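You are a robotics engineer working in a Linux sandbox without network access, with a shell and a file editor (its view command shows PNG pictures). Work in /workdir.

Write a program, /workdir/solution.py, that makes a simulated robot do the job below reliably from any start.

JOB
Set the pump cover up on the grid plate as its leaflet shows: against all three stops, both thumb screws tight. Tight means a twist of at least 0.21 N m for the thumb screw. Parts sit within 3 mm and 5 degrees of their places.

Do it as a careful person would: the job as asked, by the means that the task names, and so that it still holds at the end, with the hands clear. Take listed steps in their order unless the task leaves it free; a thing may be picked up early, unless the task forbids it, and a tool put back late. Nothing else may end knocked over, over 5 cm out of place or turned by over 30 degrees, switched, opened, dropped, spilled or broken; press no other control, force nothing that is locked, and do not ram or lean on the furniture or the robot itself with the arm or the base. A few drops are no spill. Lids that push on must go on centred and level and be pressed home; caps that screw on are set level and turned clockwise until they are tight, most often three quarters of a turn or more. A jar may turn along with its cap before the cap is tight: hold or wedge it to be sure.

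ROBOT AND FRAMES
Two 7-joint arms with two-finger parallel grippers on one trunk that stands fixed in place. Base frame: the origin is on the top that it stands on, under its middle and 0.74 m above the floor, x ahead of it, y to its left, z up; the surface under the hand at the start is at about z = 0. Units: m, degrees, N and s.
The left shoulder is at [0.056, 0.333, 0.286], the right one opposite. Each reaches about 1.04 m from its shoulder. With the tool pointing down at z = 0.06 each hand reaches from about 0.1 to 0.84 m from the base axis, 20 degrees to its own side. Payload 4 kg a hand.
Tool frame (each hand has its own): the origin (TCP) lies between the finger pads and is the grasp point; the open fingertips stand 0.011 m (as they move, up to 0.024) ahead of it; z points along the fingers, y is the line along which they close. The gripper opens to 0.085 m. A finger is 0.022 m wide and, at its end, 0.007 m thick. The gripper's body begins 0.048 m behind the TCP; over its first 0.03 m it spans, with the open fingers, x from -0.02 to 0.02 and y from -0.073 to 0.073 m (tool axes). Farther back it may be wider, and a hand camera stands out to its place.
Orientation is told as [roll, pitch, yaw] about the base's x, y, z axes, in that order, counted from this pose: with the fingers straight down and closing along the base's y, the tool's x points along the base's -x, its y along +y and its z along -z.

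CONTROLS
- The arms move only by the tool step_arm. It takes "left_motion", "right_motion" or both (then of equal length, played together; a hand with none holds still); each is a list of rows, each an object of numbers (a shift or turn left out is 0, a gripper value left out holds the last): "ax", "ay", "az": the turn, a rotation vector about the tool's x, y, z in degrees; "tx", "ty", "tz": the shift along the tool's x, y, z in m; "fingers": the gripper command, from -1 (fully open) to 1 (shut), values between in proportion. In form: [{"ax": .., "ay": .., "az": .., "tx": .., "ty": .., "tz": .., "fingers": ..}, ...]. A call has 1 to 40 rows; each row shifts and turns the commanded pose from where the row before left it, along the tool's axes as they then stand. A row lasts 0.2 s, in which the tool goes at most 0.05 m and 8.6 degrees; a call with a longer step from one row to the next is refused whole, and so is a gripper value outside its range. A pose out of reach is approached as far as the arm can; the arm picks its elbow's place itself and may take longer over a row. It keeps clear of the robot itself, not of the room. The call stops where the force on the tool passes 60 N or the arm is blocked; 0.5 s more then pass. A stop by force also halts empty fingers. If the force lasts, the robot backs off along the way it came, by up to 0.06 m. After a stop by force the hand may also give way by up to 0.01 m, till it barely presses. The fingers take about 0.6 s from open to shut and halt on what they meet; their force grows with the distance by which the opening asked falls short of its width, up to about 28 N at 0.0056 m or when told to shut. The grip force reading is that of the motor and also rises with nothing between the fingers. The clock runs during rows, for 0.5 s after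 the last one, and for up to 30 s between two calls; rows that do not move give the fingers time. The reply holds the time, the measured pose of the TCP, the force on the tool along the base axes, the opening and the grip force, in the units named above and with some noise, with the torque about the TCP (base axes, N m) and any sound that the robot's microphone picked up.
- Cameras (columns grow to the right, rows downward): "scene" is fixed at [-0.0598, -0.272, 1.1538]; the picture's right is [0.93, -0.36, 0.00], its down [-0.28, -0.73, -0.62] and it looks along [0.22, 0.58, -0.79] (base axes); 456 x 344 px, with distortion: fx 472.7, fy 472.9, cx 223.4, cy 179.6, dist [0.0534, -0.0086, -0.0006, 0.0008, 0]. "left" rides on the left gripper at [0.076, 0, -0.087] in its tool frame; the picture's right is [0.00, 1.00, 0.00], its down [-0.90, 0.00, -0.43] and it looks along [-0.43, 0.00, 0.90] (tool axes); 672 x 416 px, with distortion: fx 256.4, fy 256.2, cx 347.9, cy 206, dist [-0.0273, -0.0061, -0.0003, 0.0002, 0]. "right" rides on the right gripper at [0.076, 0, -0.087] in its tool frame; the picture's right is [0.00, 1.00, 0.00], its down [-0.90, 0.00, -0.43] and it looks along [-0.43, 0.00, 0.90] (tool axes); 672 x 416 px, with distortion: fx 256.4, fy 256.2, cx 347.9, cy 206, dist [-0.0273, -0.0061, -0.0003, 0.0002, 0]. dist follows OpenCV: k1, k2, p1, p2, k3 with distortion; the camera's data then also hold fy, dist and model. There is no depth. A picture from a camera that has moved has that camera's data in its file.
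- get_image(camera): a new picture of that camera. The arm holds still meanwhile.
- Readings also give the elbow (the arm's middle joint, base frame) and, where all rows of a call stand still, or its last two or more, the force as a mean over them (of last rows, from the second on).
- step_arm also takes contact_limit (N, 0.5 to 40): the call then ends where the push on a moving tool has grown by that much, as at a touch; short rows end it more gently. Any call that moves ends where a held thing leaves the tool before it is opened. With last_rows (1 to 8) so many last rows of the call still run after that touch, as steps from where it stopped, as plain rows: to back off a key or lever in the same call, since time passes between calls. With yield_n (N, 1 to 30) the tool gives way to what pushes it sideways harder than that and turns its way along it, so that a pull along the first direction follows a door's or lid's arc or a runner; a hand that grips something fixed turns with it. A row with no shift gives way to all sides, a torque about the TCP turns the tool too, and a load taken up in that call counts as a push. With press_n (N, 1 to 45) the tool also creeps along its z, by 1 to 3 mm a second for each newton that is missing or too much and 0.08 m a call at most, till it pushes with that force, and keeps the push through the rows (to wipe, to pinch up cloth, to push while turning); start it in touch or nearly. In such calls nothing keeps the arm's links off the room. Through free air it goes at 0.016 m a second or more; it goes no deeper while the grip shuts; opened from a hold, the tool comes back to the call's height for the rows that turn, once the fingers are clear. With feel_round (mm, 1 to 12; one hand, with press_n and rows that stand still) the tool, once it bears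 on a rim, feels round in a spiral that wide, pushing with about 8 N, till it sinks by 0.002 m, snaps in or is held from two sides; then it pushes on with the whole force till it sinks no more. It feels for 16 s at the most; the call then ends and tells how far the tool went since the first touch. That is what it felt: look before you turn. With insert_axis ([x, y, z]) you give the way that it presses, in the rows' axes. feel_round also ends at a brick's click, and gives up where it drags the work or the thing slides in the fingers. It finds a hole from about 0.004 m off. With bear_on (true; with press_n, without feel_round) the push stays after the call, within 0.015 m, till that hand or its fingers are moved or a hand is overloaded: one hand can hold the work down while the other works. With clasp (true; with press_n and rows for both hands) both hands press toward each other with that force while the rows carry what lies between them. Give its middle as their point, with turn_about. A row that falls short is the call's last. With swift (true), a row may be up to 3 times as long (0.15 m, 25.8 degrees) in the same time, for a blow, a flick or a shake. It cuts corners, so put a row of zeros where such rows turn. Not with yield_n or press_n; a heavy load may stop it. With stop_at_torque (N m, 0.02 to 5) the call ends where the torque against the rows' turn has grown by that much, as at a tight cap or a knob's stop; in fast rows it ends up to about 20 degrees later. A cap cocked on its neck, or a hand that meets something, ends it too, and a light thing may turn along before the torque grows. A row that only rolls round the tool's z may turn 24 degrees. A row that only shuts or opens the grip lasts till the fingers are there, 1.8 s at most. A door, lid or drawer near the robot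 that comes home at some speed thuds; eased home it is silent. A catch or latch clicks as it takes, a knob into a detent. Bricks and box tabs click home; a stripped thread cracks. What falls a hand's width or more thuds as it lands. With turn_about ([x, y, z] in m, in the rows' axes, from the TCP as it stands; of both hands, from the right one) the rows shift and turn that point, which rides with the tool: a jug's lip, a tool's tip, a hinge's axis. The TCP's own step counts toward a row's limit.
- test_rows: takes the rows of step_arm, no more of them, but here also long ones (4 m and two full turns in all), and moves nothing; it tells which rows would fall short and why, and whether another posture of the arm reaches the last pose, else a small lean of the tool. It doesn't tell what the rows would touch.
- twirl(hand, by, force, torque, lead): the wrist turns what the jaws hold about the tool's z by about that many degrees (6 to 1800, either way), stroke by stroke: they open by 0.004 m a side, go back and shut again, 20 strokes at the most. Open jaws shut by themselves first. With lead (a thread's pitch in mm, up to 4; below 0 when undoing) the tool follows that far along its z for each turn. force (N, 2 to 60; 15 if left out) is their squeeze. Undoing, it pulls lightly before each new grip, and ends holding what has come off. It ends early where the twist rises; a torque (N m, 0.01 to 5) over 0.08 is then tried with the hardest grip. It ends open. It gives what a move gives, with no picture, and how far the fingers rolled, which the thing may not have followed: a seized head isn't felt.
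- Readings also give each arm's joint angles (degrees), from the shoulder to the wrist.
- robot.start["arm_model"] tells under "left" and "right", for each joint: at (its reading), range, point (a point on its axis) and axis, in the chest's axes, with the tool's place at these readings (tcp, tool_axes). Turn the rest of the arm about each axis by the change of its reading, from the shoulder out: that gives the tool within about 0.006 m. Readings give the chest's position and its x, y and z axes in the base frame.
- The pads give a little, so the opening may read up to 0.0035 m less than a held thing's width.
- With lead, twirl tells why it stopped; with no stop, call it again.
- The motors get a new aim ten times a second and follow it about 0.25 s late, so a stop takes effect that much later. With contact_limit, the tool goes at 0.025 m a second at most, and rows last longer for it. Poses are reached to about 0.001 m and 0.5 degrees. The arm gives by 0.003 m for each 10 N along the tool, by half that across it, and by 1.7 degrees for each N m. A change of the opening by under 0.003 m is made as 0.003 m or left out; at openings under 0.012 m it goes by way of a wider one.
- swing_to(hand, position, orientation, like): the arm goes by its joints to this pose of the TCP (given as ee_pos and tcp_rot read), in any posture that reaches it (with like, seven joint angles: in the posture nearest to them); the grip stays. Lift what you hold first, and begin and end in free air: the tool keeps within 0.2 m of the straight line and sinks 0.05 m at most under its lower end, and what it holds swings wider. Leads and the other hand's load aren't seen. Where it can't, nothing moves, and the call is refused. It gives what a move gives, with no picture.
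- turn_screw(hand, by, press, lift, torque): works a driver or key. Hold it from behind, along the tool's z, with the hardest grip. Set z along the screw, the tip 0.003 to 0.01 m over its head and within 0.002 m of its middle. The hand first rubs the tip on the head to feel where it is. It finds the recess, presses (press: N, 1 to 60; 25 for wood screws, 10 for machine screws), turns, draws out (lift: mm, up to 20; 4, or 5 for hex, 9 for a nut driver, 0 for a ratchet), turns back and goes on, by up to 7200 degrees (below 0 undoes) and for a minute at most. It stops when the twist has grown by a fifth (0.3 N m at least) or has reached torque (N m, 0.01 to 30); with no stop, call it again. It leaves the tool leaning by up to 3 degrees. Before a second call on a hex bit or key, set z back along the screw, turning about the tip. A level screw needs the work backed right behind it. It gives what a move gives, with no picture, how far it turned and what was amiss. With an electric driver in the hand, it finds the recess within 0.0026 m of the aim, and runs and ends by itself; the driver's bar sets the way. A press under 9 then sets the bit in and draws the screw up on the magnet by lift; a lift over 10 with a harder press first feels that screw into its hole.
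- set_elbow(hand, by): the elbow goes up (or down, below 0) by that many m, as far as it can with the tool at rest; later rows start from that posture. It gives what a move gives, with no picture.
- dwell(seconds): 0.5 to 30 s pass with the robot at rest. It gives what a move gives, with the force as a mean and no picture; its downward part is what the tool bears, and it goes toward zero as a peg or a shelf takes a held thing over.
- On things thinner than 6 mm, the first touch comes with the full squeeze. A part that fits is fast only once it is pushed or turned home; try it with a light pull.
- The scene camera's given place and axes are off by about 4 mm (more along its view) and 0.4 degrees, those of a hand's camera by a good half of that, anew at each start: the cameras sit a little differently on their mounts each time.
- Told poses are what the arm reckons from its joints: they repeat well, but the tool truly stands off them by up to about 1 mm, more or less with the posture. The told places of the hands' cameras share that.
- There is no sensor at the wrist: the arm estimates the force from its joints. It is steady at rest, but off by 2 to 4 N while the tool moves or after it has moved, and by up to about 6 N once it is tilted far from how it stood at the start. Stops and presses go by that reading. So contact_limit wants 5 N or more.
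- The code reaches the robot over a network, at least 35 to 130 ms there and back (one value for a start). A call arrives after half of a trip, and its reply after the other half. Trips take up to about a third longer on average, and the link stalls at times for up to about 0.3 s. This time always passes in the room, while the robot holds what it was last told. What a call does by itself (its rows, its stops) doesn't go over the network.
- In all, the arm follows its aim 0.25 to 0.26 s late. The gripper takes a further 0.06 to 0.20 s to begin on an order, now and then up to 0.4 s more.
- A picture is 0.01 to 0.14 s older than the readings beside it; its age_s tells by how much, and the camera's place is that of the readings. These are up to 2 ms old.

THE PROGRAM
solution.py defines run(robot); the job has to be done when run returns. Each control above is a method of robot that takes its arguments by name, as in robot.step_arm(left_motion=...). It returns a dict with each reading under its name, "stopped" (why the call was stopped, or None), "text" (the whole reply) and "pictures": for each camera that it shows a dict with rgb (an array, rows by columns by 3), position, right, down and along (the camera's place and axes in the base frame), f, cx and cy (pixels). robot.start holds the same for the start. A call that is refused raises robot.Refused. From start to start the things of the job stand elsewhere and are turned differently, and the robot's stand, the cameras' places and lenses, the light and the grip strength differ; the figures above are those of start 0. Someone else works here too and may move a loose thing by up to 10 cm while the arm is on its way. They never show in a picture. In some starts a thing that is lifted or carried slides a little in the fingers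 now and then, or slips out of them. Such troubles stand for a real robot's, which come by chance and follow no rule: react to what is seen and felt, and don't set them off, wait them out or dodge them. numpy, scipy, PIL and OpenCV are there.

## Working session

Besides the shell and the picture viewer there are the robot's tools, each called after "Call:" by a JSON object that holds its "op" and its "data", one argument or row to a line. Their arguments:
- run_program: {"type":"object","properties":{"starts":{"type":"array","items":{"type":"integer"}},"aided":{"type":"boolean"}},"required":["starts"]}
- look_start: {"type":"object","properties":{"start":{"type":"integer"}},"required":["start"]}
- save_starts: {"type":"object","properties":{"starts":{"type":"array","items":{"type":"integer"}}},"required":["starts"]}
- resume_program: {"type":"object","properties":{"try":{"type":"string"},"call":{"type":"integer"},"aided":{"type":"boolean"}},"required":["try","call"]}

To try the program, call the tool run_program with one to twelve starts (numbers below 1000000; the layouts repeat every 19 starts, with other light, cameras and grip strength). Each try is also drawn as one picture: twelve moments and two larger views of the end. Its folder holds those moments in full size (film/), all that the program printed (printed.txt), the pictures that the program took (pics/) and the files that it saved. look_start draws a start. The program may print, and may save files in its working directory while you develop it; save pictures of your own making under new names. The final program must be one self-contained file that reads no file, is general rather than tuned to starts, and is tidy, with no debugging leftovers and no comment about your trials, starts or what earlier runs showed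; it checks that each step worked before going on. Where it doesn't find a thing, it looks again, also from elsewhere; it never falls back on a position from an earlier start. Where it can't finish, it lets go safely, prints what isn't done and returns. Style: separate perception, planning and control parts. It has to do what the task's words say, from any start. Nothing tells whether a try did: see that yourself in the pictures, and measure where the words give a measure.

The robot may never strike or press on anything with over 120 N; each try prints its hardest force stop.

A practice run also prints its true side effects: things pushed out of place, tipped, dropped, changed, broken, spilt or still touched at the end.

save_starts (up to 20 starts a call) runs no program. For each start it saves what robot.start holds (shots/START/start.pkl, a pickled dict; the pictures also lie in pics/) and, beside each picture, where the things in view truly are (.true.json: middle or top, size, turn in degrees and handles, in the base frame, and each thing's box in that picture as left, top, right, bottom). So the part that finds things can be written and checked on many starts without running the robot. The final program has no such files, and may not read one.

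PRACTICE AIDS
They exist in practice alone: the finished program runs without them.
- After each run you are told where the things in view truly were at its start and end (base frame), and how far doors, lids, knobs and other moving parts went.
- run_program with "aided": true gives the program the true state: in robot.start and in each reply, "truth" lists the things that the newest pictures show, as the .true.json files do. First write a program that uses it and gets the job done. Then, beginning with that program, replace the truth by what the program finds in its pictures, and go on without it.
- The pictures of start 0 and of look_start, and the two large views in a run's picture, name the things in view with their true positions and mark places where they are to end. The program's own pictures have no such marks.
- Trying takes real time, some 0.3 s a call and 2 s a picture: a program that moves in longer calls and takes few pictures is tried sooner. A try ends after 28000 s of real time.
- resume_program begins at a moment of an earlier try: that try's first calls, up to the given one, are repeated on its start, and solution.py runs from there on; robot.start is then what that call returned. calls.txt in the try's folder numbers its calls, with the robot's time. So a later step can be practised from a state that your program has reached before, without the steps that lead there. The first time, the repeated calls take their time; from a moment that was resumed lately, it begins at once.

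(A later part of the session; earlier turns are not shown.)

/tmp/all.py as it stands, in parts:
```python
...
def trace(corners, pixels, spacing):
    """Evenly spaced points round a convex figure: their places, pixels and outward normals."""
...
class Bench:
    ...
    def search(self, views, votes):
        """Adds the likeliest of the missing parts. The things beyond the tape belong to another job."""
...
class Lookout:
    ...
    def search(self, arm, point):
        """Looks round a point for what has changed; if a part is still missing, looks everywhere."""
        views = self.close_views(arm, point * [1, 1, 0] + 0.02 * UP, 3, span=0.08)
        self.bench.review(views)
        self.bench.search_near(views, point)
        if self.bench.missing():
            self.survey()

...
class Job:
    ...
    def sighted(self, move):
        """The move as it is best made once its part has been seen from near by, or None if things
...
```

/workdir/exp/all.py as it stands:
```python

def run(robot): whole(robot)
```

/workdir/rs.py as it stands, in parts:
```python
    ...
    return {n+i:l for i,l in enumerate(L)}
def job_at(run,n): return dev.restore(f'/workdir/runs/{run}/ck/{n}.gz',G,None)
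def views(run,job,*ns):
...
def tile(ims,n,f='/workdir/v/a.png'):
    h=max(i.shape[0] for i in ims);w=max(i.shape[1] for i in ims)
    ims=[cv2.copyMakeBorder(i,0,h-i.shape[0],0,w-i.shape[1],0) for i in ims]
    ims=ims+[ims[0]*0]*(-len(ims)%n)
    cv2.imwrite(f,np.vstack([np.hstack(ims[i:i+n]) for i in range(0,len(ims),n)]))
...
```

```bash
cd /workdir && awk '/== CK 2[6-9][0-9]/{p=1} p{print} /== CK 3[4-9][0-9]/{if(p)exit}' runs/019_start17/trace.txt | cut -c1-210 | head -120
```

```text
== CK 271 heel post at hole (3, 0)
[towards 2.7s] r thumb screw (0.086,0.005) T0 -> (3, -2) w28 lean -0/0 gap 8.0/8.0 cost 1.3
  #272 step_ r t544 1 [-0.7, -0.2, -18.9]   -> [312.3, 160.5, 143.4] [-0.1, -0.1, 134.9] F[0.0, -2.0, -0.0] o34.3
  #273 swing r t546     -> [277.6, 30.9, 186.3] [10.8, 10.4, 154.7] F[2.0, -0.0, -1.0] o34.3
  #274 img right
  #275 step_ r t547 1 [0.0, 0.0, 0.0] [-0.04]  -> [277.8, 31.0, 186.1] [10.9, 10.5, 154.7] F[2.0, -1.0, -1.0] o44.4
  #276 swing r t549     -> [317.5, -16.7, 160.6] [0.1, -0.1, 119.8] F[-1.0, 0.0, -2.0] o44.4
  #277 step_ r t550 1 [-0.0, 0.0, 0.0]   -> [317.2, -16.4, 160.4] [0.1, 0.1, 120.0] F[-1.0, 0.0, -1.0] o44.4
  #278 img right
[identify 0.4s] 0.98 T0 d[-0.1, 0.7, -0.4] r[0.0, -0.0, -2.5]
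[sighted 1.4s] r thumb screw (0.085,0.004) T0 -> (3, -2) w28 lean -0/0 gap 8.0/8.0 cost 1.3
  #279 step_ r t552 1 [0.0, 0.0, 0.0] [-0.04]  -> [317.2, -16.4, 160.5] [0.1, 0.1, 120.0] F[-1.0, 0.0, -1.0] o44.4
  #280 step_ r t552 1 [-0.7, -0.3, 0.4]   -> [316.3, -15.0, 160.2] [0.1, 0.1, 120.0] F[-1.0, 0.0, -1.0] o44.4
  #281 step_ r t558 28 [0.0, -0.0, 80.0]  {'contact_limit': 7.0} -> [317.0, -15.0, 79.8] [0.2, 0.1, 120.0] F[1.0, -1.0, 0.0] o44.4
  #282 step_ r t560 1 [0.0, 0.0, 0.0] [1.0]  -> [316.6, -15.1, 80.2] [0.3, 0.0, 120.0] F[1.0, -1.0, 1.0] o28.4
  #283 img right
[in_hand 0.0s] d[-0.2, 0.3, -0.1] r[0.0, -0.0, 0.0] like 0.85 agree 0.84
  #284 step_ r t562 9 [-0.0, 0.0, -30.0]  {'contact_limit': 16.0} -> [317.5, -15.3, 103.9] [0.1, 0.0, 120.0] F[2.0, -0.0, -0.0] o0.0 STOP stopped in row 7 (right hand): the held thing left the tool; the command
  #285 step_ r t563 1 [0.0, 0.0, 0.0] [-0.04]  -> [317.6, -15.0, 104.0] [0.1, 0.0, 120.0] F[2.0, -0.0, -0.0] o44.4
  #286 step_ r t565 6 [0.0, 0.0, -80.0]   -> [317.5, -14.9, 183.8] [0.1, 0.0, 120.0] F[0.0, -1.0, -1.0] o44.4
PRINT Setback: a thumb screw was not lifted.
  #287 step_ r t566 1 [0.0, 0.0, 0.0] [-1.0]  -> [317.6, -15.0, 183.5] [0.1, 0.0, 120.0] F[1.0, -1.0, -2.0] o85.1
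  #288 swing r t568     -> [293.0, 95.6, 142.2] [1.5, -5.2, 131.2] F[0.0, 0.0, -0.0] o85.1
  #289 img right
  #290 swing r t570     -> [256.8, 121.9, 136.1] [13.5, 20.0, 157.2] F[3.0, -1.0, -1.0] o85.1
  #291 img right
  #292 step_ r t571 1 [1.4, 0.9, -3.3]   -> [257.1, 121.3, 141.1] [13.4, 20.0, 157.1] F[3.0, -1.0, -1.0] o85.1
  #293 swing r t575     -> [254.9, 99.9, 175.6] [-19.6, 6.2, 105.4] F[2.0, -3.0, -2.0] o85.1
  #294 img right
  #295 swing r t578     -> [178.0, 119.5, 140.4] [7.8, 47.8, 168.8] F[2.0, -4.0, -3.0] o85.1
  #296 img right
[search_near 2.6s]  post [189, 128, 12] T0; cover [-24, 146, -8] T0; strap [-320, -84, -10] T0; strap [202, 157, -10] T0; screw [267, -55, 50] T0; tower [112, 139, 44] T0; tower [223, 54, 44] T0; screw [86, -4,
[inspect 4.3s] rest[-0.5,0.2,-0.9]1.6 rest[-0.3,0.2,-0.8]1.8 rest[-0.4,-0.4,-0.8]1.8 stop[-0.2,0.5,-0.5]0.3 stop[-0.2,0.5,-0.3]0.2 stop[0.0,0.1,0.1]0.2 post[-0.4,0.2,0.3]0.7
== CK 296 heel post at hole (3, 0)
[towards 1.9s] r thumb screw (0.086,-0.004) T0 -> (3, -2) w28 lean 0/0 gap 8.0/8.0 cost 1.3
  #297 swing r t586     -> [278.9, 48.3, 145.8] [-7.2, 19.3, 104.0] F[-0.0, -2.0, -2.0] o85.1
  #298 img right
  #299 step_ r t587 1 [0.0, 0.0, 0.0] [-0.04]  -> [278.9, 48.1, 145.5] [-7.5, 18.9, 104.0] F[1.0, -1.0, -3.0] o44.9
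  #300 swing r t589     -> [308.4, -16.7, 160.7] [0.2, 0.1, 90.0] F[-0.0, -1.0, -0.0] o44.9
  #301 step_ r t589 1 [-0.0, -0.0, -0.0]   -> [308.3, -16.4, 160.8] [0.1, 0.1, 90.1] F[0.0, -0.0, 0.0] o44.9
  #302 img right
[identify 0.3s] 0.99 T0 d[-0.4, 0.9, -0.5] r[0.0, 0.0, 0.0]
[sighted 1.3s] r thumb screw (0.085,-0.004) T0 -> (3, -2) w28 lean -0/0 gap 8.0/8.0 cost 1.2
  #303 step_ r t591 1 [0.0, 0.0, 0.0] [-0.04]  -> [308.3, -16.5, 160.7] [0.1, 0.1, 90.1] F[0.0, 0.0, 0.0] o44.9
  #304 step_ r t592 1 [-0.9, 0.4, 0.5]   -> [308.5, -15.7, 159.7] [0.1, 0.2, 90.1] F[0.0, -0.0, -0.0] o44.9
  #305 step_ r t598 27 [0.0, 0.0, 80.0]  {'contact_limit': 7.0} -> [308.5, -15.6, 80.3] [0.1, 0.2, 90.1] F[1.0, -0.0, -0.0] o44.9
  #306 step_ r t599 1 [0.0, 0.0, 0.0] [1.0]  -> [308.7, -15.6, 80.4] [0.1, 0.1, 90.1] F[1.0, -0.0, -0.0] o28.4
  #307 img right
[in_hand 0.0s] d[0.1, 0.0, 0.2] r[0.0, 0.0, 0.0] like 0.87 agree 0.85
  #308 step_ r t602 9 [0.0, 0.0, -30.0]  {'contact_limit': 16.0} -> [308.1, -15.1, 110.7] [0.1, 0.1, 90.1] F[-0.0, 0.0, -2.0] o28.4
  #309 step_ r t603 3 [-0.1, 0.2, -81.9]   -> [307.9, -15.6, 192.4] [0.1, 0.2, 90.1] F[1.0, -1.0, -3.0] o28.4
  #310 swing r t604     -> [252.6, -20.2, 192.0] [0.1, 0.2, 90.1] F[1.0, -1.0, -3.0] o28.4
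  #311 step_ r t605 2 [-0.0, -0.0, 48.9]   -> [253.0, -20.5, 142.7] [0.1, 0.2, 90.1] F[1.0, -1.0, -3.0] o28.4
  #312 img right
[in_hand 0.1s] d[-0.0, 0.0, 0.1] r[-0.0, -0.0, -0.0] like 0.84 agree 0.85
  #313 step_ r t606 1 [-0.1, 0.1, 12.1]   -> [252.4, -20.8, 130.7] [0.1, 0.2, 90.1] F[1.0, -1.0, -2.0] o28.4
  #314 step_ r t612 34 [-0.1, -0.0, 51.0]  {'contact_limit': 7.0} -> [253.4, -19.7, 96.2] [0.1, 0.1, 90.1] F[0.0, -1.0, -1.0] o27.9 STOP stopped in row 27 (right hand): the force on the tool changed by as much 
  #315 step_ r t633 5 [0.0, 0.0, 0.0]  {'press_n': 10.0, 'insert_axis': [-0.0, -0.0, 1.0], 'feel_round': 4} -> [257.2, -20.8, 47.8] [1.3, 5.7, 90.2] F[-0.0, -1.0, 1.0] o27.3 STOP stopped in row 5 (right hand): 
     TEXT  | 38, -0.001, -0.0484] chest position: [-0.0001, -0.0, 0.2859] chest axes: [[1.0, 0.0, 0.0], [0.0, 1.0, 0.0], [0.0, 0.0, 1.0]] stopped in row 5 (right hand): it sank and bears again, or is held from 
  #316 step_ r t636 11 [8.6, 2.0, -86.5]   -> [256.7, -21.0, 135.6] [1.2, 5.6, 90.2] F[1.0, -1.0, -2.0] o27.3
  #317 step_ r t636 1 [0.1, 4.7, -7.9]   -> [252.0, -20.3, 143.5] [-0.3, 0.1, 90.2] F[0.0, -2.0, -1.0] o27.3
  #318 img right
[in_hand 0.1s] d[-0.0, 0.1, 1.8] r[-0.0, 0.0, 0.0] like 0.40 agree 0.39
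  #319 step_ r t638 1 [-0.2, 0.1, 10.4]   -> [252.1, -20.2, 132.4] [-0.2, 0.2, 90.2] F[-0.0, -2.0, -2.0] o27.3
  #320 step_ r t645 35 [-0.0, 0.0, 51.0]  {'contact_limit': 7.0} -> [252.8, -20.1, 80.5] [-0.2, 0.2, 90.2] F[2.0, -1.0, -1.0] o27.3
  #321 step_ r t646 1 [0.0, 0.0, 0.0] [-0.04]  -> [252.8, -20.1, 80.6] [-0.2, 0.2, 90.2] F[2.0, -0.0, 0.0] o44.4
  #322 step_ r t648 6 [-0.0, 0.0, -80.0]   -> [251.9, -19.8, 160.1] [-0.3, 0.1, 90.2] F[-1.0, 0.0, -1.0] o44.4
  #323 img right
[still_there 0.0s] thumb screw NONE
PRINT Setback: a thumb screw did not stay where it was put.
  #324 step_ r t649 1 [0.0, 0.0, 0.0] [-1.0]  -> [252.0, -19.7, 159.8] [-0.2, 0.2, 90.2] F[-1.0, 0.0, -0.0] o84.7
  #325 swing r t651     -> [293.0, 64.9, 205.1] [-7.2, -11.6, 88.3] F[1.0, -3.0, -1.0] o84.7
  #326 img right
  #327 swing r t654     -> [317.3, 109.6, 154.3] [12.7, -2.6, 120.0] F[1.0, 0.0, 1.0] o84.7
  #328 img right
  #329 swing r t656     -> [251.2, 122.6, 139.4] [13.6, 22.0, 159.5] F[2.0, -1.0, -1.0] o84.7
  #330 img right
  #331 swing r t659     -> [261.9, 65.4, 163.9] [28.7, 14.5, -138.4] F[1.0, -4.0, -2.0] o84.7
  #332 swing r t662     -> [241.3, 29.7, 154.0] [37.7, -8.5, -73.2] F[1.0, -4.0, -2.0] o84.7
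  #333 img right
[search_near 0.8s]  post [189, 128, 12] T0; cover [-24, 146, -8] T0; strap [-320, -84, -10] T0; strap [202, 157, -10] T0; screw [267, -55, 50] T0; tower [112, 139, 44] T0; tower [223, 54, 44] T0; screw [29, -60
[inspect 2.5s] rest[-0.4,0.1,-0.6]1.9 rest[-0.4,0.3,-0.6]1.8 rest[-0.3,-0.1,-0.7]1.8 stop[-0.1,0.6,-0.4]0.2 stop[-0.2,0.5,-0.3]0.2 stop[0.1,0.1,0.0]0.0 post[-0.4,0.1,0.5]0.9
== CK 333 heel post at hole (3, 0)
[towards 0.8s] r heel post (0.189,0.128) T0 -> (3, 0) w18 lean -0/0 gap 8.0/8.0 cost 1.4
  #334 swing r t667     -> [376.5, -79.9, 167.1] [25.7, -24.8, -95.2] F[2.0, -1.0, -2.0] o84.7
  #335 img right
  #336 step_ r t668 1 [0.0, 0.0, 0.0] [0.2]  -> [376.6, -79.8, 166.6] [25.7, -24.9, -95.2] F[2.0, -1.0, -2.0] o34.1
  #337 swing r t671     -> [440.5, -118.9, 143.8] [0.0, 0.1, -120.1] F[0.0, -1.0, -0.0] o34.1
  #338 step_ r t672 1 [0.0, 0.0, 21.0]   -> [440.2, -119.4, 122.3] [0.0, 0.0, -120.0] F[1.0, -1.0, -1.0] o34.1
  #339 img right
[identify 0.3s] 0.95 T0 d[-0.1, -0.4, -0.8] r[0.0, -0.0, -1.1]
[sighted 1.3s] r heel post (0.189,0.128) T0 -> (3, 0) w18 lean 0/0 gap 8.0/8.0 cost 1.3
  #340 step_ r t674 1 [0.0, 0.0, 0.0] [0.2]  -> [440.2, -119.6, 122.8] [0.1, 0.0, -120.0] F[1.0, -1.0, -1.0] o34.1
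  #341 step_ r t674 1 [-0.4, 0.2, 0.8]   -> [440.1, -119.3, 121.4] [0.0, 0.0, -120.0] F[1.0, -1.0, -1.0] o34.1
  #342 step_ r t680 27 [0.0, -0.0, 80.0]  {'contact_limit': 7.0} -> [439.7, -118.9, 42.1] [0.0, 0.0, -120.0] F[1.0, -0.0, 1.0] o34.1
  #343 step_ r t681 1 [0.0, 0.0, 0.0] [1.0]  -> [440.9, -119.4, 42.2] [0.0, 0.0, -120.0] F[2.0, -1.0, 1.0] o18.0
  #344 img right
[in_hand 0.0s] d[-0.1, 0.2, -0.2] r[0.0, 0.2, 0.0] like 0.88 agree 0.89
  #345 step_ r t684 9 [0.0, 0.0, -30.0]  {'contact_limit': 16.0} -> [440.7, -119.4, 72.4] [0.0, 0.0, -120.0] F[-0.0, -1.0, -1.0] o18.0
  #346 step_ r t685 3 [0.3, 0.2, -88.6]   -> [440.2, -119.8, 161.7] [0.1, 0.0, -120.0] F[1.0, 0.0, -1.0] o18.0
  #347 swing r t687     -> [312.2, -19.1, 160.8] [-0.1, -0.2, -89.8] F[2.0, -1.0, -1.0] o18.0
  #348 step_ r t688 3 [0.2, -0.0, 81.7]   -> [312.2, -18.9, 78.6] [-0.2, -0.2, -89.9] F[1.0, -1.0, -0.0] o18.0
  #349 img right
[in_hand 0.1s] d[0.0, 0.2, -0.1] r[0.0, 0.0, 0.0] like 0.91 agree 0.76
  #350 step_ r t689 1 [0.1, -0.7, 12.3]   -> [311.3, -19.3, 67.1] [-0.2, -0.3, -89.9] F[1.0, -0.0, -0.0] o18.0
  #351 step_ r t693 16 [0.1, -0.0, 23.0]  {'contact_limit': 7.0} -> [312.2, -19.1, 45.2] [-0.2, -0.2, -89.9] F[1.0, -1.0, 2.0] o18.0
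  #352 step_ r t694 1 [0.0, 0.0, 0.0] [0.2]  -> [312.2, -19.2, 44.0] [-0.2, -0.2, -89.9] F[2.0, -0.0, 0.0] o34.3
  #353 step_ r t696 6 [0.0, -0.0, -80.0]   -> [312.5, -18.8, 124.8] [-0.1, -0.1, -89.9] F[0.0, -1.0, -1.0] o34.3
  #354 img right
[release 0.1s] ended d[0.0, 0.5, 0.3] r[0.6, 0.2, 0.2]
== CK 354 cover at hole (0, 0)
```

```bash
cd /workdir && sed -n 1,140p src/40_arm.py
```

```text
# ======================================================================================
# Control: one arm
# ======================================================================================

class Failure(Exception):
    """The job can't be finished."""


class Setback(Exception):
    """A step did not work; the job may go on in another way."""


class Refusal(Setback):
    """The robot did not take a call, and nothing moved."""


def steps(start, goal, length, turn=np.radians(7.5)):
    """Poses on the straight way from start to goal, no farther apart than this."""
    twist = np.concatenate([goal.p - start.p, rotation_vector(goal.R @ start.R.T)])
    count = int(np.ceil(max(np.linalg.norm(twist[:3]) / length, np.linalg.norm(twist[3:]) / turn, 1)))
    return [start.nudged(twist * (i + 1) / count) for i in range(count)]


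class Arm:
    """One arm with its gripper and camera, and its latest readings."""
    TOUCH = 7.0

    def __init__(self, rig, side):
        start = rig.robot.start
        self.rig, self.side = rig, side
        self.chain = Chain(start["arm_model"][side], np.array(start["chest position"]))
        self.camera = Camera(start["pictures"][side])
        self.load = None        # the part in the fingers, with its pose in the tool frame
        self.read(start)
        self.aim = self.pose    # the commanded pose, from which rows count

    def read(self, reply):
        def reading(name):
            return np.array(reply[f"{self.side}_{name}"], float)

        if f"{self.side}_ee_pos" in reply:
            turn = Rotation.from_euler("xyz", reading("tcp_rot"), degrees=True).as_matrix()
            self.pose = Pose(reading("ee_pos"), turn @ TOOL_DOWN)
            self.posture = np.radians(reading("joint angles"))
            self.opening = float(reading("opening"))

    def picture(self):
        picture = self.rig.call("get_image", camera=self.side)["pictures"][self.side]
        return View(self.camera, picture, self.pose, self.opening)

    def play(self, rows, **options):
        """Plays rows, and returns why they were stopped, or None."""
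        stopped = self.rig.call("step_arm", **{f"{self.side}_motion": rows}, **options)["stopped"]
        if stopped or "press_n" in options:
            self.aim = self.pose
        return stopped

    def follow(self, poses, **options):
        for first in range(0, len(poses), 40):
            rows = []
            for pose in poses[first:first + 40]:
                step, self.aim = self.aim.inverse() * pose, pose
                numbers = [*step.p, *np.degrees(rotation_vector(step.R))]
                rows.append(dict(zip(("tx", "ty", "tz", "ax", "ay", "az"), map(float, numbers))))
            stopped = self.play(rows, **options)
            if stopped:
                return stopped
        return None

    def glide(self, goal, pace=0.03):
        """Goes straight to a pose through free air."""
        for _ in range(2):
            stopped = self.follow(steps(self.aim, goal, pace))
            if stopped:
                raise Setback(f"the {self.side} hand was stopped: {stopped}")
            if np.linalg.norm(self.pose.p - goal.p) < 0.0025:
                return
            self.aim = self.pose
        raise Setback(f"the {self.side} hand did not get there")

    def feel(self, goal, slowly=0.015, force=TOUCH):
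        """Goes straight towards a pose, the last part slowly, until it touches something.
        Returns how far short of the pose it ended."""
        way = goal.p - self.aim.p
        poses = [self.aim]
        if np.linalg.norm(way) > slowly + 0.002:
            poses += steps(self.aim, goal.shifted(-slowly * unit(way)), 0.004)
        self.follow(poses[1:] + steps(poses[-1], goal, 0.0015), contact_limit=force)
        return float((goal.p - self.pose.p) @ unit(way))

    def settle(self, goal):
        """Creeps sideways to a pose, making up for the joints' friction."""
        self.follow(steps(self.aim, Pose(np.append(goal.p[:2], self.aim.p[2]), goal.R), 0.001))
        for _ in range(6):
            error = (goal.p - self.pose.p) * [1, 1, 0]
            if np.abs(error).max() < 0.0003:
                return
            self.follow([self.aim.shifted(0.7 * np.clip(error, -0.001, 0.001))])

    def press(self, direction, force, seconds=1.0, **options):
        """Pushes along a direction with a steady force."""
        return self.play([{}] * round(seconds / 0.2), press_n=force,
                         insert_axis=(self.pose.R.T @ direction).tolist(), **options)

    def open_to(self, opening):
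        self.play([{"fingers": float(np.clip(1 - 2 * opening / FULL_OPENING, -1, 1))}])

    def swing(self, posture, splits=2):
        """Moves the joints straight to a posture, in shorter legs where the robot refuses. Returns
        whether the arm came to that very posture."""
        goal = self.chain.tool(posture)
        try:
            reply = self.rig.call("swing_to", hand=self.side, position=goal.p.tolist(),
                                  orientation=euler_angles(goal.R @ TOOL_DOWN), like=np.degrees(posture).tolist())
        except Refusal:
            if splits:
                return self.swing(halfway(self.posture, posture), splits - 1) and self.swing(posture, splits - 1)
            self.glide(goal)
        else:
            self.aim = self.pose if reply["stopped"] else goal
            if reply["stopped"]:
                raise Setback(f"the {self.side} arm was stopped: {reply['stopped']}")
        return np.abs(self.posture - posture).max() < 0.35

    def twirl(self, **arguments):
        """Turns what lies between the fingers. Returns why that was stopped, or None, and how far they rolled."""
        reply = self.rig.call("twirl", hand=self.side, **arguments)
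        self.aim = self.pose
        return reply["stopped"], abs(reply["fingers rolled"])

    def balls(self):
        """Balls that cover the fingers and what they hold."""
        if self.load is None:
            return finger_balls(self.opening)
        points = self.load.pose(self.load.kind.some_skin(40))
        return np.concatenate([finger_balls(self.opening), np.column_stack([points, np.full(len(points), 0.006)])])
```

```bash
cd /workdir && cat > /tmp/ih.py <<'E'
import re,glob,collections
D=collections.defaultdict(list)
for f in sorted(glob.glob('runs/01[3-9]_*/trace.txt')):
    k=None;n=0
    for l in open(f):
        m=re.match(r'  #(\d+)',l)
        if m: n=int(m.group(1))
        m=re.match(r'\[sighted.*?\] [lr] (.*?) \(.*lean (\S+)/(\S+)',l)
        if m: k=(m.group(1),abs(int(m.group(3))) if m.group(1)=='thumb screw' else '', int(m.group(3)) if m.group(1)=='thumb screw' and abs(int(m.group(3)))>0 else '')
        if l.startswith('[in_hand'):
            m=re.search(r'like (\S+) agree (\S+)',l)
            w=float(m.group(2))+.5*float(m.group(1)) if m and m.group(2)!='None' else -1
            D[k].append((round(w,2),f.split('/')[1]+f'#{n}'))
for k,v in D.items():
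    v.sort(); print(k,len(v),'median',v[len(v)//2][0],v[:7])
E
python /tmp/ih.py; sed -n 8,60p exp/spies.py
```

```text
('rest', '', '') 215 median 1.41 [(-1, '016_start31#110'), (-1, '016_start31#115'), (0.53, '016_start27#62'), (0.59, '016_start30#353'), (0.64, '019_start17#76'), (0.68, '019_start19#79'), (0.79, '014_start10#148')]
('stop', '', '') 166 median 1.36 [(-1, '014_start13#218'), (0.39, '014_start8#240'), (0.5, '019_start16#232'), (0.62, '014_start13#212'), (0.79, '014_start13#242'), (0.95, '016_start15#161'), (0.97, '019_start16#180')]
('heel post', '', '') 107 median 1.33 [(-1, '019_start16#280'), (0.85, '014_start9#290'), (0.98, '013_start6#484'), (1.05, '016_start31#291'), (1.06, '013_start6#549'), (1.08, '013_start6#520'), (1.08, '016_start28#327')]
('cover', '', '') 58 median 1.02 [(0.67, '013_start6#571'), (0.7, '013_start6#464'), (0.71, '019_start17#592'), (0.72, '016_start31#344'), (0.76, '013_start6#458'), (0.76, '013_start6#576'), (0.77, '016_start27#291')]
('strap', '', '') 99 median 1.3 [(-1, '016_start15#339'), (0.48, '014_start13#389'), (0.89, '014_start13#395'), (0.95, '016_start28#407'), (0.99, '014_start8#345'), (0.99, '016_start29#370'), (0.99, '019_start29#288')]
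('thumb screw', 0, '') 53 median 1.14 [(0.3, '013_start0#344'), (0.59, '014_start13#505'), (0.59, '019_start17#318'), (0.62, '018_start15#573'), (0.62, '019_start32#357'), (0.66, '014_start13#446'), (0.66, '018_start15#578')]
('tower', '', '') 99 median 0.94 [(0.44, '013_start6#839'), (0.53, '016_start31#574'), (0.54, '016_start31#554'), (0.56, '013_start6#842'), (0.56, '019_start16#609'), (0.58, '018_start15#683'), (0.58, '019_start32#507')]
('thumb screw', 25, 25) 2 median 1.59 [(1.58, '013_start2#272'), (1.59, '013_start2#267')]
('thumb screw', 25, -25) 2 median 1.07 [(0.88, '013_start2#411'), (1.07, '013_start2#416')]
('thumb screw', 30, -30) 8 median 1.04 [(0.47, '013_start2#442'), (0.47, '016_start28#561'), (0.93, '019_start32#430'), (0.94, '019_start29#476'), (1.04, '013_start2#436'), (1.11, '019_start32#424'), (1.22, '019_start29#470')]
('thumb screw', 60, -60) 22 median 1.12 [(0.66, '014_start13#466'), (0.66, '014_start13#472'), (0.69, '013_start7#356'), (0.78, '013_start7#350'), (0.79, '013_start6#721'), (0.93, '019_start16#463'), (0.99, '019_start17#563')]
('thumb screw', 60, 60) 20 median 1.12 [(0.66, '019_start29#355'), (0.87, '014_start8#437'), (0.96, '013_start5#388'), (0.96, '014_start8#431'), (0.97, '013_start5#360'), (1.0, '019_start29#349'), (1.04, '013_start5#393')]
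('thumb screw', 5, 5) 4 median 0.85 [(-1, '013_start6#689'), (-1, '013_start6#694'), (0.85, '019_start17#378'), (1.02, '019_start17#383')]
('thumb screw', 10, 10) 6 median 1.0 [(0.37, '016_start30#774'), (0.96, '016_start27#473'), (0.96, '016_start30#780'), (1.0, '016_start27#467'), (1.15, '019_start32#403'), (1.23, '019_start32#398')]
('thumb screw', 10, -10) 2 median 1.18 [(1.17, '016_start28#460'), (1.18, '016_start28#468')]
('thumb screw', 46, 46) 2 median 1.1 [(1.1, '016_start28#524'), (1.1, '016_start28#530')]
('thumb screw', 35, -35) 2 median 1.5 [(1.41, '019_start29#407'), (1.5, '019_start29#412')]
    out=[]
    for seat in LEAFLET:
        p=b.part_in(seat)
        if p:
            s,t=misfit(p.kind,b.plate.inverse()*p.pose,seat.pose); out.append(f"{p.kind.name[-5:]}{np.round(s*1e3,1).tolist()}{t:.1f}".replace(' ',''))
    return ' '.join(out)
def _loose(b): return '; '.join(f"{p.kind.name[-5:]} {np.round(b.plate.inverse()(p.middle)*1e3).astype(int).tolist()} T{tilt_of(p.pose):.0f}" for p in b.loose())+f" missing {[k.name for k in b.missing()]}"
def install():
    S=dev.spy
    S(Planner,'towards',lambda m,s,seat: dev.describe(m,s.bench,G) if m else 'NONE')
    S(Job,'sighted',lambda m,s,m0: dev.describe(m,s.bench,G) if m else 'NONE')
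    S(G,'in_hand',lambda r,k,held,v,d: 'NONE' if r is None else _d(r,held,k)+f" like {likeness(k,v.tool*r,v.with_free(v.free*0+1))[1]:.2f} agree {support(k,v.tool*r,v.with_free(v.free*0+1)) or 0:.2f}")
    S(G,'identify',lambda r,k,pt,v,b,e=(): e and (f"{r[1]:.2f} T{tilt_of(r[0]):.0f} "+_d(r[0],e[0],k) if r[0] else 'NONE'))
    S(Bench,'review',lambda r,s,*a: r and 'GONE '+str([(p.kind.name,p.middle.round(3).tolist()) for p in r]))
    S(Bench,'take_stock',lambda r,s,v: f"{len(v)} views, {len(s.holders)} holders; "+_loose(s))
    S(Bench,'search_near',lambda r,s,*a: _loose(s))
    S(Lookout,'inspect',lambda r,s,a: _state(s.bench))
    S(Transfer,'release',lambda r,s,p: 'ended '+_d(s.part.pose,s.move.place.part_pose,s.kind))
    S(Lookout,'calibrate',lambda r,s,a,v: f"{a.side} {a in s.plates and (s.plates[a].p.round(4).tolist(),round(float(np.degrees(s.plates[a].yaw)),2))} mount {_d(a.camera.mount,CAMERA_IN_TOOL,PLATE)}")
    S(G,'bearing_on_stops',lambda r,c: str((r*1e3).round(2)))
    S(G,'still_there',lambda r,k,p,v: f"{k.name} NONE" if r is None else filling(k,r,v)+agreement(k,r,v)<1.3 and f"{k.name} "+_d(r,p,k)+f" like {filling(k,r,v):.2f} agree {agreement(k,r,v):.2f}")
    import builtins
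    import traceback
    def _print(*a):
        dev.trace('PRINT',*a); builtins.print(*a)
        e=sys.exc_info()[1]
        if e is not None and not isinstance(e,(Setback,Failure)): dev.trace('CRASH',traceback.format_exc())
    G['print']=_print
    adv=Job.advance
    def advance(s): dev.checkpoint(s,G,str(s.bench.first_gap())); adv(s)
    Job.advance=advance
_run=run
def whole(robot,ck=None):
    install(); robot=dev.Traced(robot)
    if not ck: return _run(robot)
    robot.n=int(ck.split('/')[-1]); job=dev.restore(f'/workdir/runs/{ck.split("/")[0]}/ck/{robot.n}.gz',G,robot)
    for a in job.rig.arms: a.read(robot.start)
    survey=Lookout.survey
    def skip(s): Lookout.survey=survey
    Lookout.survey=skip; real=Rig,Job
    def the_job(r):
        G['Rig'],G['Job']=real; return job
    G['Rig'],G['Job']=(lambda r:job.rig),the_job
    _run(robot)
```

```bash
cd /workdir && awk '/== CK 33[0-9]/{p=1} p{print} /== CK 3[7-9][0-9]/{if(p)exit}' runs/019_start29/trace.txt | cut -c1-190 | head -50
```

```text
== CK 333 thumb screw at hole (-2, 0)
[towards 2.6s] r thumb screw (0.276,-0.033) T85 -> (-2, 0) w28 lean -25/60 gap 8.0/8.0 cost 4.1
  #334 swing l t637     -> [420.2, 314.2, 679.7] [22.7, 33.8, -142.9] F[2.0, -0.0, -0.0] o85.3
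  #335 swing r t641     -> [277.7, -157.8, 152.1] [23.5, -24.3, -163.1] F[2.0, 2.0, 0.0] o28.1
  #336 img right
  #337 swing r t643     -> [286.4, -235.8, 194.0] [-9.3, -16.8, 158.3] F[2.0, 1.0, 1.0] o28.1
  #338 img right
  #339 step_ r t645 1 [0.0, 0.0, 0.0] [-0.04]  -> [286.4, -235.6, 193.8] [-9.2, -16.8, 158.4] F[2.0, 1.0, 1.0] o43.9
  #340 swing r t647     -> [324.6, -208.7, 140.9] [-0.2, -24.9, 176.9] F[1.0, 1.0, 1.0] o43.9
  #341 step_ r t648 1 [5.0, -0.0, 10.8]   -> [325.0, -208.8, 129.2] [-0.1, -25.0, 176.8] F[2.0, 1.0, -0.0] o43.9
  #342 img right
[identify 0.7s] 0.63 T80 d[-2.9, -0.6, -0.0] r[-5.4, -5.1, 11.8]
[sighted 2.6s] r thumb screw (0.277,-0.036) T80 -> (-2, 0) w28 lean -20/60 gap 8.0/8.0 cost 3.7
  #343 step_ r t651 1 [0.0, 0.0, 0.0] [-0.04]  -> [324.9, -208.7, 129.3] [-0.2, -24.9, 176.9] F[2.0, 1.0, -0.0] o43.9
  #344 step_ r t652 1 [-5.1, -0.1, -10.9]   -> [324.4, -209.0, 141.1] [-0.2, -24.9, 176.9] F[1.0, 1.0, -0.0] o43.9
  #345 swing r t653     -> [314.6, -201.0, 141.3] [0.0, -20.1, -170.7] F[2.0, 1.0, 0.0] o43.9
  #346 step_ r t654 1 [3.7, -0.0, 10.3]   -> [313.9, -200.7, 130.1] [0.0, -20.2, -170.8] F[1.0, 1.0, 1.0] o43.9
  #347 step_ r t660 28 [0.0, -0.0, 80.0]  {'contact_limit': 7.0} -> [287.3, -205.1, 55.3] [0.0, -20.2, -170.8] F[1.0, 2.0, 0.0] o43.9
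  #348 step_ r t661 1 [0.0, 0.0, 0.0] [1.0]  -> [287.4, -205.0, 55.2] [0.0, -20.2, -170.8] F[2.0, 2.0, 0.0] o29.6
  #349 img right
[in_hand 0.0s] d[-0.3, 0.2, 0.0] r[-0.0, 0.0, -0.0] like 0.78 agree 0.61
  #350 step_ r t664 9 [-10.3, 0.0, -28.2]  {'contact_limit': 16.0} -> [287.2, -205.2, 85.1] [0.0, -20.1, -170.8] F[1.0, 2.0, -2.0] o29.6
  #351 step_ r t665 3 [-21.6, 0.1, -58.8]   -> [286.4, -205.3, 148.3] [0.0, -20.1, -170.8] F[2.0, 2.0, -2.0] o29.6
  #352 swing r t669     -> [305.8, 17.1, 171.8] [-37.1, 15.6, -122.2] F[-0.0, 0.0, -0.0] o29.6
  #353 swing r t673     -> [316.1, 116.1, 184.9] [-0.3, 59.8, -75.4] F[-1.0, 0.0, -0.0] o29.6
  #354 step_ r t674 2 [-28.9, 0.0, 16.8]   -> [316.5, 116.3, 152.1] [-0.3, 59.8, -75.5] F[-0.0, 0.0, 0.0] o29.6
  #355 img right
[in_hand 0.1s] d[-0.7, -0.2, 0.4] r[-0.0, -0.0, -0.0] like 0.24 agree 0.54
  #356 step_ r t675 1 [-9.7, 0.2, 5.6]   -> [316.7, 116.3, 140.2] [-0.3, 59.8, -75.4] F[-2.0, -0.0, 1.0] o29.6
  #357 step_ r t683 34 [-44.1, 0.0, 25.7]  {'contact_limit': 7.0} -> [316.5, 118.1, 89.1] [-0.2, 59.7, -75.4] F[0.0, 0.0, 1.0] o29.6
  #358 step_ r t684 1 [0.0, 0.0, 0.0] [-0.04]  -> [316.8, 118.1, 89.1] [-0.2, 59.8, -75.4] F[-0.0, 0.0, 2.0] o44.5
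  #359 step_ r t686 6 [0.0, 0.0, -80.0]   -> [334.2, 51.2, 129.6] [-0.2, 59.7, -75.4] F[-1.0, 1.0, 0.0] o44.5
  #360 img right
[still_there 0.0s] thumb screw NONE
PRINT Setback: a thumb screw did not stay where it was put.
  #361 step_ r t687 1 [0.0, 0.0, 0.0] [-1.0]  -> [333.9, 51.2, 129.0] [-0.2, 59.7, -75.4] F[-1.0, 1.0, 1.0] o85.3
  #362 swing r t689     -> [357.4, -54.0, 138.7] [3.7, 45.0, -65.7] F[-0.0, 1.0, 1.0] o85.3
  #363 img right
  #364 swing r t692     -> [366.7, 31.4, 136.6] [-5.5, 16.3, -44.5] F[0.0, 0.0, 0.0] o85.3
  #365 img right
  #366 swing r t695     -> [332.5, 88.1, 180.9] [-11.5, -13.6, -47.7] F[2.0, 2.0, 1.0] o85.3
  #367 img right
  #368 swing r t697     -> [290.9, 61.5, 210.8] [7.3, -6.7, -43.3] F[1.0, 1.0, 0.0] o85.3
  #369 swing r t699     -> [277.6, 34.0, 203.2] [17.9, -9.2, -46.9] F[0.0, 1.0, 2.0] o85.3
  #370 img right
[still_there 0.1s] strap d[-3.9, 0.0, -0.1] r[0.1, 0.1, -5.4] like 0.64 agree 0.40
[identify 1.0s] 0.87 T0 d[-7.9, 0.5, 0.2] r[-0.8, -0.8, -14.7]
[identify 0.4s] 0.70 T0 d[0.1, 0.1, 0.1] r[0.0, 0.0, -0.1]
[still_there 0.0s] stop d[2.0, 0.1, 0.5] r[-0.6, 0.3, -0.2] like 0.47 agree 0.66
[identify 0.3s] 0.69 T0 d[2.0, 0.4, 1.1] r[1.2, -0.3, -8.2]
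```

```bash
cd /workdir && cat > t23.py <<'E'
from rs import *
ims=[]
for run,ck,ns in (('019_start17',296,(307,312,318)),('019_start29',333,(342,349,355)),('019_start16',None,(280,))):
    cks=sorted(int(x[:-3]) for x in os.listdir(f'runs/{run}/ck')); ck=ck or max(c for c in cks if c<ns[0])
    job=job_at(run,ck)
    for v in views(run,job,*ns):
        im=v.rgb[:,:,::-1][130:400,213:483] if v.n!=342 else v.rgb[:,:,::-1][60:330,213:483]
        im=cv2.resize(im,(400,400),interpolation=cv2.INTER_CUBIC); cv2.putText(im,f'{run} {v.n}',(5,20),0,.6,(255,0,255),2); ims.append(im)
tile(ims,4)
E
python t23.py; awk '/== CK 26[0-9]/{p=1} p{print} /== CK 29[0-9]/{if(p)exit}' runs/019_start16/trace.txt | cut -c1-190 | head -30
```

```text
== CK 267 heel post at hole (3, 0)
[towards 0.7s] r heel post (0.014,-0.097) T0 -> (3, 0) w18 lean -0/0 gap 6.0/8.0 cost 1.9
  #268 step_ l t556 1 [0.4, -0.2, -20.6]   -> [312.8, 160.3, 144.3] [-0.1, 0.1, -45.0] F[-0.0, 0.0, 0.0] o33.5
  #269 swing l t560     -> [419.7, 313.3, 680.2] [35.8, -18.9, -66.4] F[-1.0, 1.0, 0.0] o33.5
  #270 swing r t564     -> [246.2, 108.7, 176.3] [-12.9, 8.3, 24.3] F[-0.0, -1.0, -0.0] o31.5
  #271 img right
  #272 step_ r t565 1 [0.0, 0.0, 0.0] [0.3]  -> [246.4, 108.6, 176.7] [-12.8, 8.3, 24.3] F[-0.0, -1.0, -0.0] o31.5
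  #273 swing r t568     -> [216.2, 56.0, 144.0] [-0.1, -0.2, 59.8] F[0.0, 1.0, 3.0] o31.5
  #274 step_ r t568 1 [0.0, -0.0, 20.5]   -> [215.3, 55.7, 123.5] [-0.1, 0.0, 59.8] F[-0.0, 0.0, 2.0] o31.5
  #275 img right
[identify 0.3s] 0.93 T0 d[0.5, 0.3, 2.0] r[0.0, 0.0, -5.9]
[sighted 1.3s] r heel post (0.014,-0.096) T0 -> (3, 0) w18 lean -0/0 gap 6.8/8.0 cost 1.7
  #276 step_ r t570 1 [0.0, 0.0, 0.0] [0.26]  -> [215.3, 55.7, 123.9] [0.0, -0.1, 59.8] F[-0.0, 0.0, 2.0] o31.5
  #277 step_ r t571 1 [-0.6, -0.3, -0.0]   -> [215.6, 56.7, 123.7] [0.0, -0.1, 59.8] F[-1.0, 0.0, 3.0] o31.5
  #278 step_ r t577 27 [0.0, -0.0, 80.0]  {'contact_limit': 7.0} -> [215.5, 56.6, 43.7] [-0.1, -0.1, 59.8] F[1.0, 1.0, 1.0] o31.5
  #279 step_ r t578 1 [0.0, 0.0, 0.0] [1.0]  -> [215.9, 56.3, 43.8] [-0.1, -0.1, 59.8] F[1.0, 1.0, 1.0] o18.0
  #280 img right
[in_hand 0.0s] NONE
  #281 step_ r t580 1 [0.0, 0.0, 0.0] [0.26]  -> [215.9, 56.3, 43.7] [-0.1, -0.1, 59.8] F[1.0, 1.0, 1.0] o31.5
  #282 step_ r t581 6 [0.0, 0.0, -80.0]   -> [216.2, 56.5, 124.1] [-0.1, -0.2, 59.8] F[3.0, 1.0, 0.0] o31.5
PRINT Setback: the heel post is not in the fingers as it should be.
  #283 step_ r t583 1 [0.0, 0.0, 0.0] [-1.0]  -> [216.0, 56.3, 123.6] [-0.1, -0.1, 59.8] F[3.0, 1.0, 0.0] o85.3
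  #284 step_ r t584 1 [0.0, 0.1, -6.8]   -> [216.1, 56.2, 130.0] [-0.1, -0.1, 59.8] F[2.0, 0.0, 1.0] o85.3
  #285 swing r t586     -> [343.3, 96.5, 149.7] [-1.6, 1.3, 36.3] F[0.0, -0.0, 2.0] o85.3
  #286 img right
  #287 swing r t588     -> [394.7, 68.2, 162.3] [25.0, 12.0, 44.3] F[-4.0, 1.0, 1.0] o85.3
  #288 img right
  #289 swing r t591     -> [421.9, -4.6, 172.6] [28.6, -16.7, 42.1] F[-3.0, 0.0, 2.0] o85.3
  #290 swing r t592     -> [357.1, 14.2, 154.8] [34.5, -22.3, 45.0] F[-3.0, 3.0, -0.0] o85.3
  #291 img right
```

View /workdir/v/a.png

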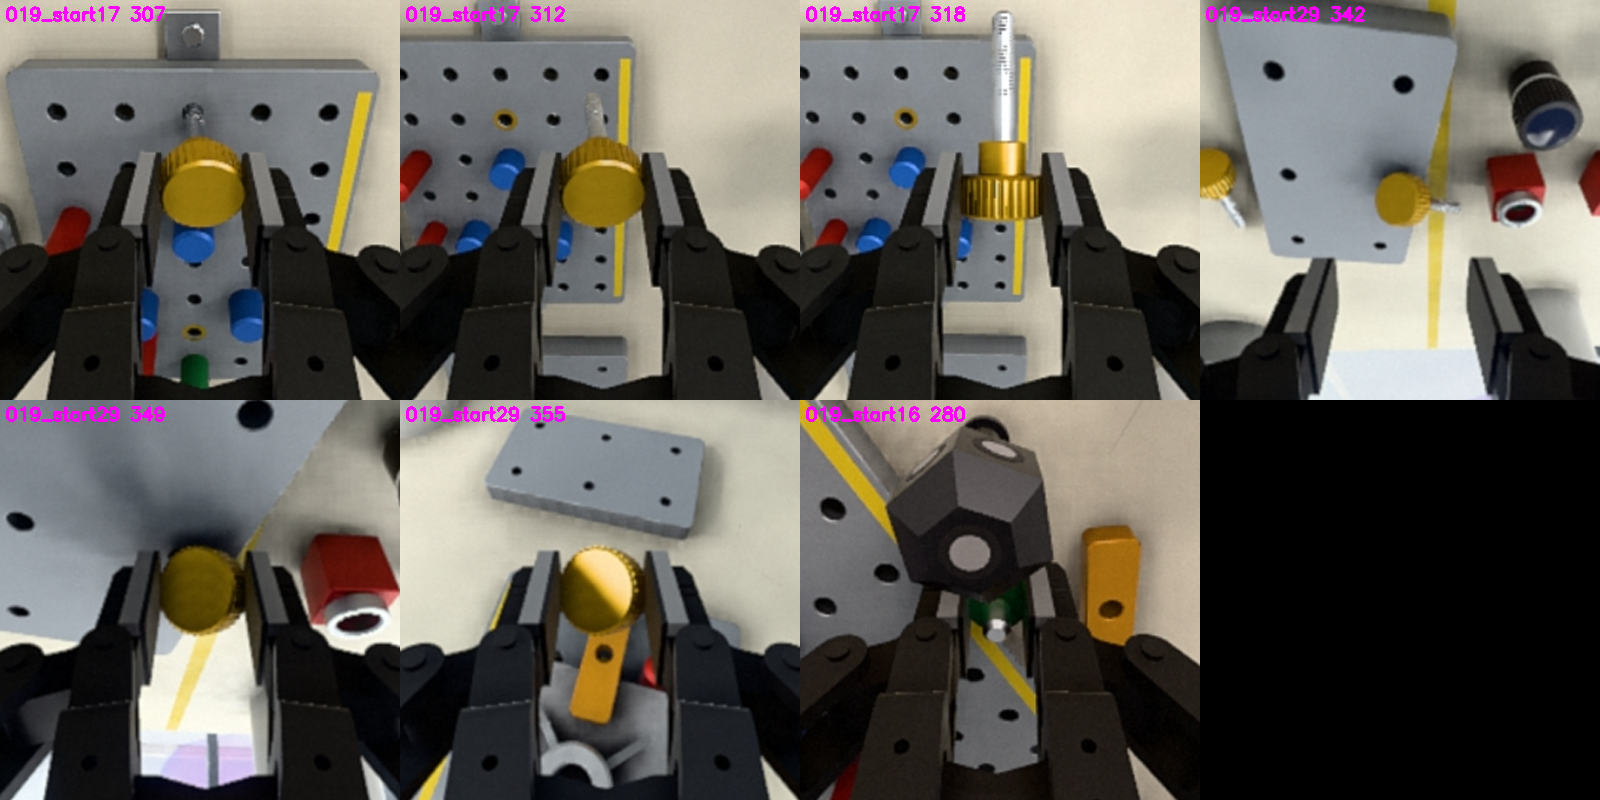

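```bash
cd /workdir && cat > /tmp/sc.py <<'E'
import re,glob,collections,sys
O=collections.defaultdict(list)
for f in sorted(glob.glob(sys.argv[1] if len(sys.argv)>1 else 'runs/01[3-9]_*/trace.txt')):
    cur=None
    def flush():
        if cur and cur['k']=='thumb screw' and (cur['press'] or cur['out']): print(f.split('/')[1],cur['n'],cur['d'],'open',cur['o'],'press',cur['press'],cur['out'])
        if cur and cur['k']=='thumb screw': O['count'].append(0)
    n=0
    for l in open(f):
        m=re.match(r'  #(\d+)',l)
        if m: n=int(m.group(1))
        m=re.match(r'\[sighted.*?\] [lr] (.*?) (\(.*?) w(\d+) (lean \S+)',l)
        if m: flush(); cur=dict(k=m.group(1),d=m.group(2)+' '+m.group(4),n=n,o=None,press=0,out='',w=int(m.group(3)))
        if l.startswith('== CK'): flush(); cur=None
        if cur:
            m=re.search(r'\[1\.0\]  ->.* o(\S+)',l)
            if m and cur['o'] is None: cur['o']=float(m.group(1)); O[(cur['k'],cur['w'])].append(cur['o'])
            if 'feel_round' in l and l.startswith('  #'): cur['press']+=1
            if l.startswith('PRINT Setback'): cur['out']=l[15:60].strip()
    flush()
for k,v in O.items():
    v.sort(); print(k,len(v),v[:4],v[len(v)//2],v[-5:])
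E
python /tmp/sc.py
```

```text
013_start2 431 (-0.163,-0.256) T80 -> (2, 0) lean 50/-30 open 27.6 press 1 
013_start5 446 (0.061,0.000) T0 -> (3, -2) lean 0/0 open 28.1 press 0 the right hand was stopped: stopped in row 4
013_start5 472 (0.060,0.000) T0 -> (3, -2) lean 0/0 open 28.1 press 0 the left hand was stopped: stopped in row 4 (
013_start5 496 (0.060,0.000) T0 -> (3, -2) lean -0/0 open 28.1 press 0 the right hand was stopped: stopped in row 4
013_start5 522 (0.061,0.000) T0 -> (-3, -2) lean -0/0 open 27.7 press 0 the right hand was stopped: stopped in row 4
013_start5 549 (0.060,0.000) T0 -> (3, -2) lean -0/0 open 27.7 press 0 the left hand was stopped: stopped in row 4 (
013_start5 573 (0.060,0.000) T0 -> (3, -2) lean -0/0 open 28.1 press 0 the left hand was stopped: stopped in row 4 (
013_start5 596 (0.059,-0.000) T0 -> (3, -2) lean 0/0 open 28.1 press 0 the left hand was stopped: stopped in row 4 (
013_start5 620 (0.059,0.000) T0 -> (3, -2) lean -0/0 open 27.7 press 0 the left hand was stopped: stopped in row 4 (
013_start5 643 (0.060,0.000) T0 -> (3, -2) lean 0/0 open 28.1 press 0 the left hand was stopped: stopped in row 4 (
013_start5 667 (0.060,-0.000) T0 -> (3, -2) lean -0/0 open 28.1 press 0 the left hand was stopped: stopped in row 4 (
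013_start5 693 (0.060,0.000) T0 -> (3, -2) lean 0/0 open 28.1 press 0 the left hand was stopped: stopped in row 4 (
013_start5 718 (0.060,0.000) T0 -> (3, -2) lean 0/0 open 28.1 press 0 the right hand was stopped: stopped in row 4
013_start5 745 (0.060,0.000) T0 -> (3, -2) lean -0/0 open 27.7 press 0 the right hand was stopped: stopped in row 4
014_start13 461 (0.130,0.036) T80 -> (2, 0) lean 24/-60 open 28.0 press 1 
014_start13 495 (0.063,-0.004) T0 -> (3, -2) lean 0/0 open 29.1 press 1 a thumb screw did not stay where it was put.
016_start28 548 (-0.163,-0.158) T80 -> (2, 0) lean 50/-30 open 27.6 press 0 a thumb screw did not stay where it was put.
016_start30 769 (0.157,-0.021) T80 -> bench lean -31/10 open 12.8 press 0 a thumb screw did not stay where it was put.
019_start17 278 (0.085,0.004) T0 -> (3, -2) lean -0/0 open 28.4 press 0 a thumb screw was not lifted.
019_start17 302 (0.085,-0.004) T0 -> (3, -2) lean -0/0 open 28.4 press 1 a thumb screw did not stay where it was put.
019_start17 552 (-0.091,-0.181) T80 -> (2, 0) lean 20/-60 open 27.3 press 1 
019_start29 342 (0.277,-0.036) T80 -> (-2, 0) lean -20/60 open 29.6 press 0 a thumb screw did not stay where it was put.
019_start29 462 (-0.278,0.139) T80 -> (-2, 0) lean 50/-30 open 27.6 press 1 
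('rest', 20) 111 [0.0, 0.0, 0.0, 0.0] 19.7 [20.1, 20.1, 20.1, 20.1, 20.1]
('stop', 16) 86 [0.0, 0.0, 15.5, 15.5] 16.0 [16.1, 16.1, 16.1, 16.1, 16.1]
('heel post', 18) 54 [17.5, 17.5, 17.5, 17.5] 17.9 [18.1, 18.2, 18.2, 18.2, 18.2]
('cover', 34) 25 [33.9, 33.9, 33.9, 33.9] 34.0 [34.1, 34.1, 34.1, 34.1, 34.1]
('strap', 20) 49 [19.8, 19.8, 19.9, 19.9] 20.0 [20.1, 20.1, 20.1, 20.1, 20.1]
('thumb screw', 28) 62 [27.2, 27.3, 27.3, 27.5] 28.0 [28.2, 28.4, 28.4, 29.1, 29.6]
count 68 [0, 0, 0, 0] 0 [0, 0, 0, 0, 0]
('tower', 26) 46 [25.8, 25.8, 25.9, 25.9] 26.0 [26.1, 26.1, 26.1, 26.5, 26.5]
('tower', 30) 3 [29.9, 29.9, 30.0] 29.9 [29.9, 29.9, 30.0]
('thumb screw', 8) 2 [7.5, 7.7] 7.7 [7.5, 7.7]
('strap', 72) 2 [71.9, 71.9] 71.9 [71.9, 71.9]
('thumb screw', 12) 4 [12.7, 12.8, 12.9, 13.2] 12.9 [12.7, 12.8, 12.9, 13.2]
('rest', 7) 1 [7.6] 7.6 [7.6]
('tower', 10) 1 [10.0] 10.0 [10.0]
```

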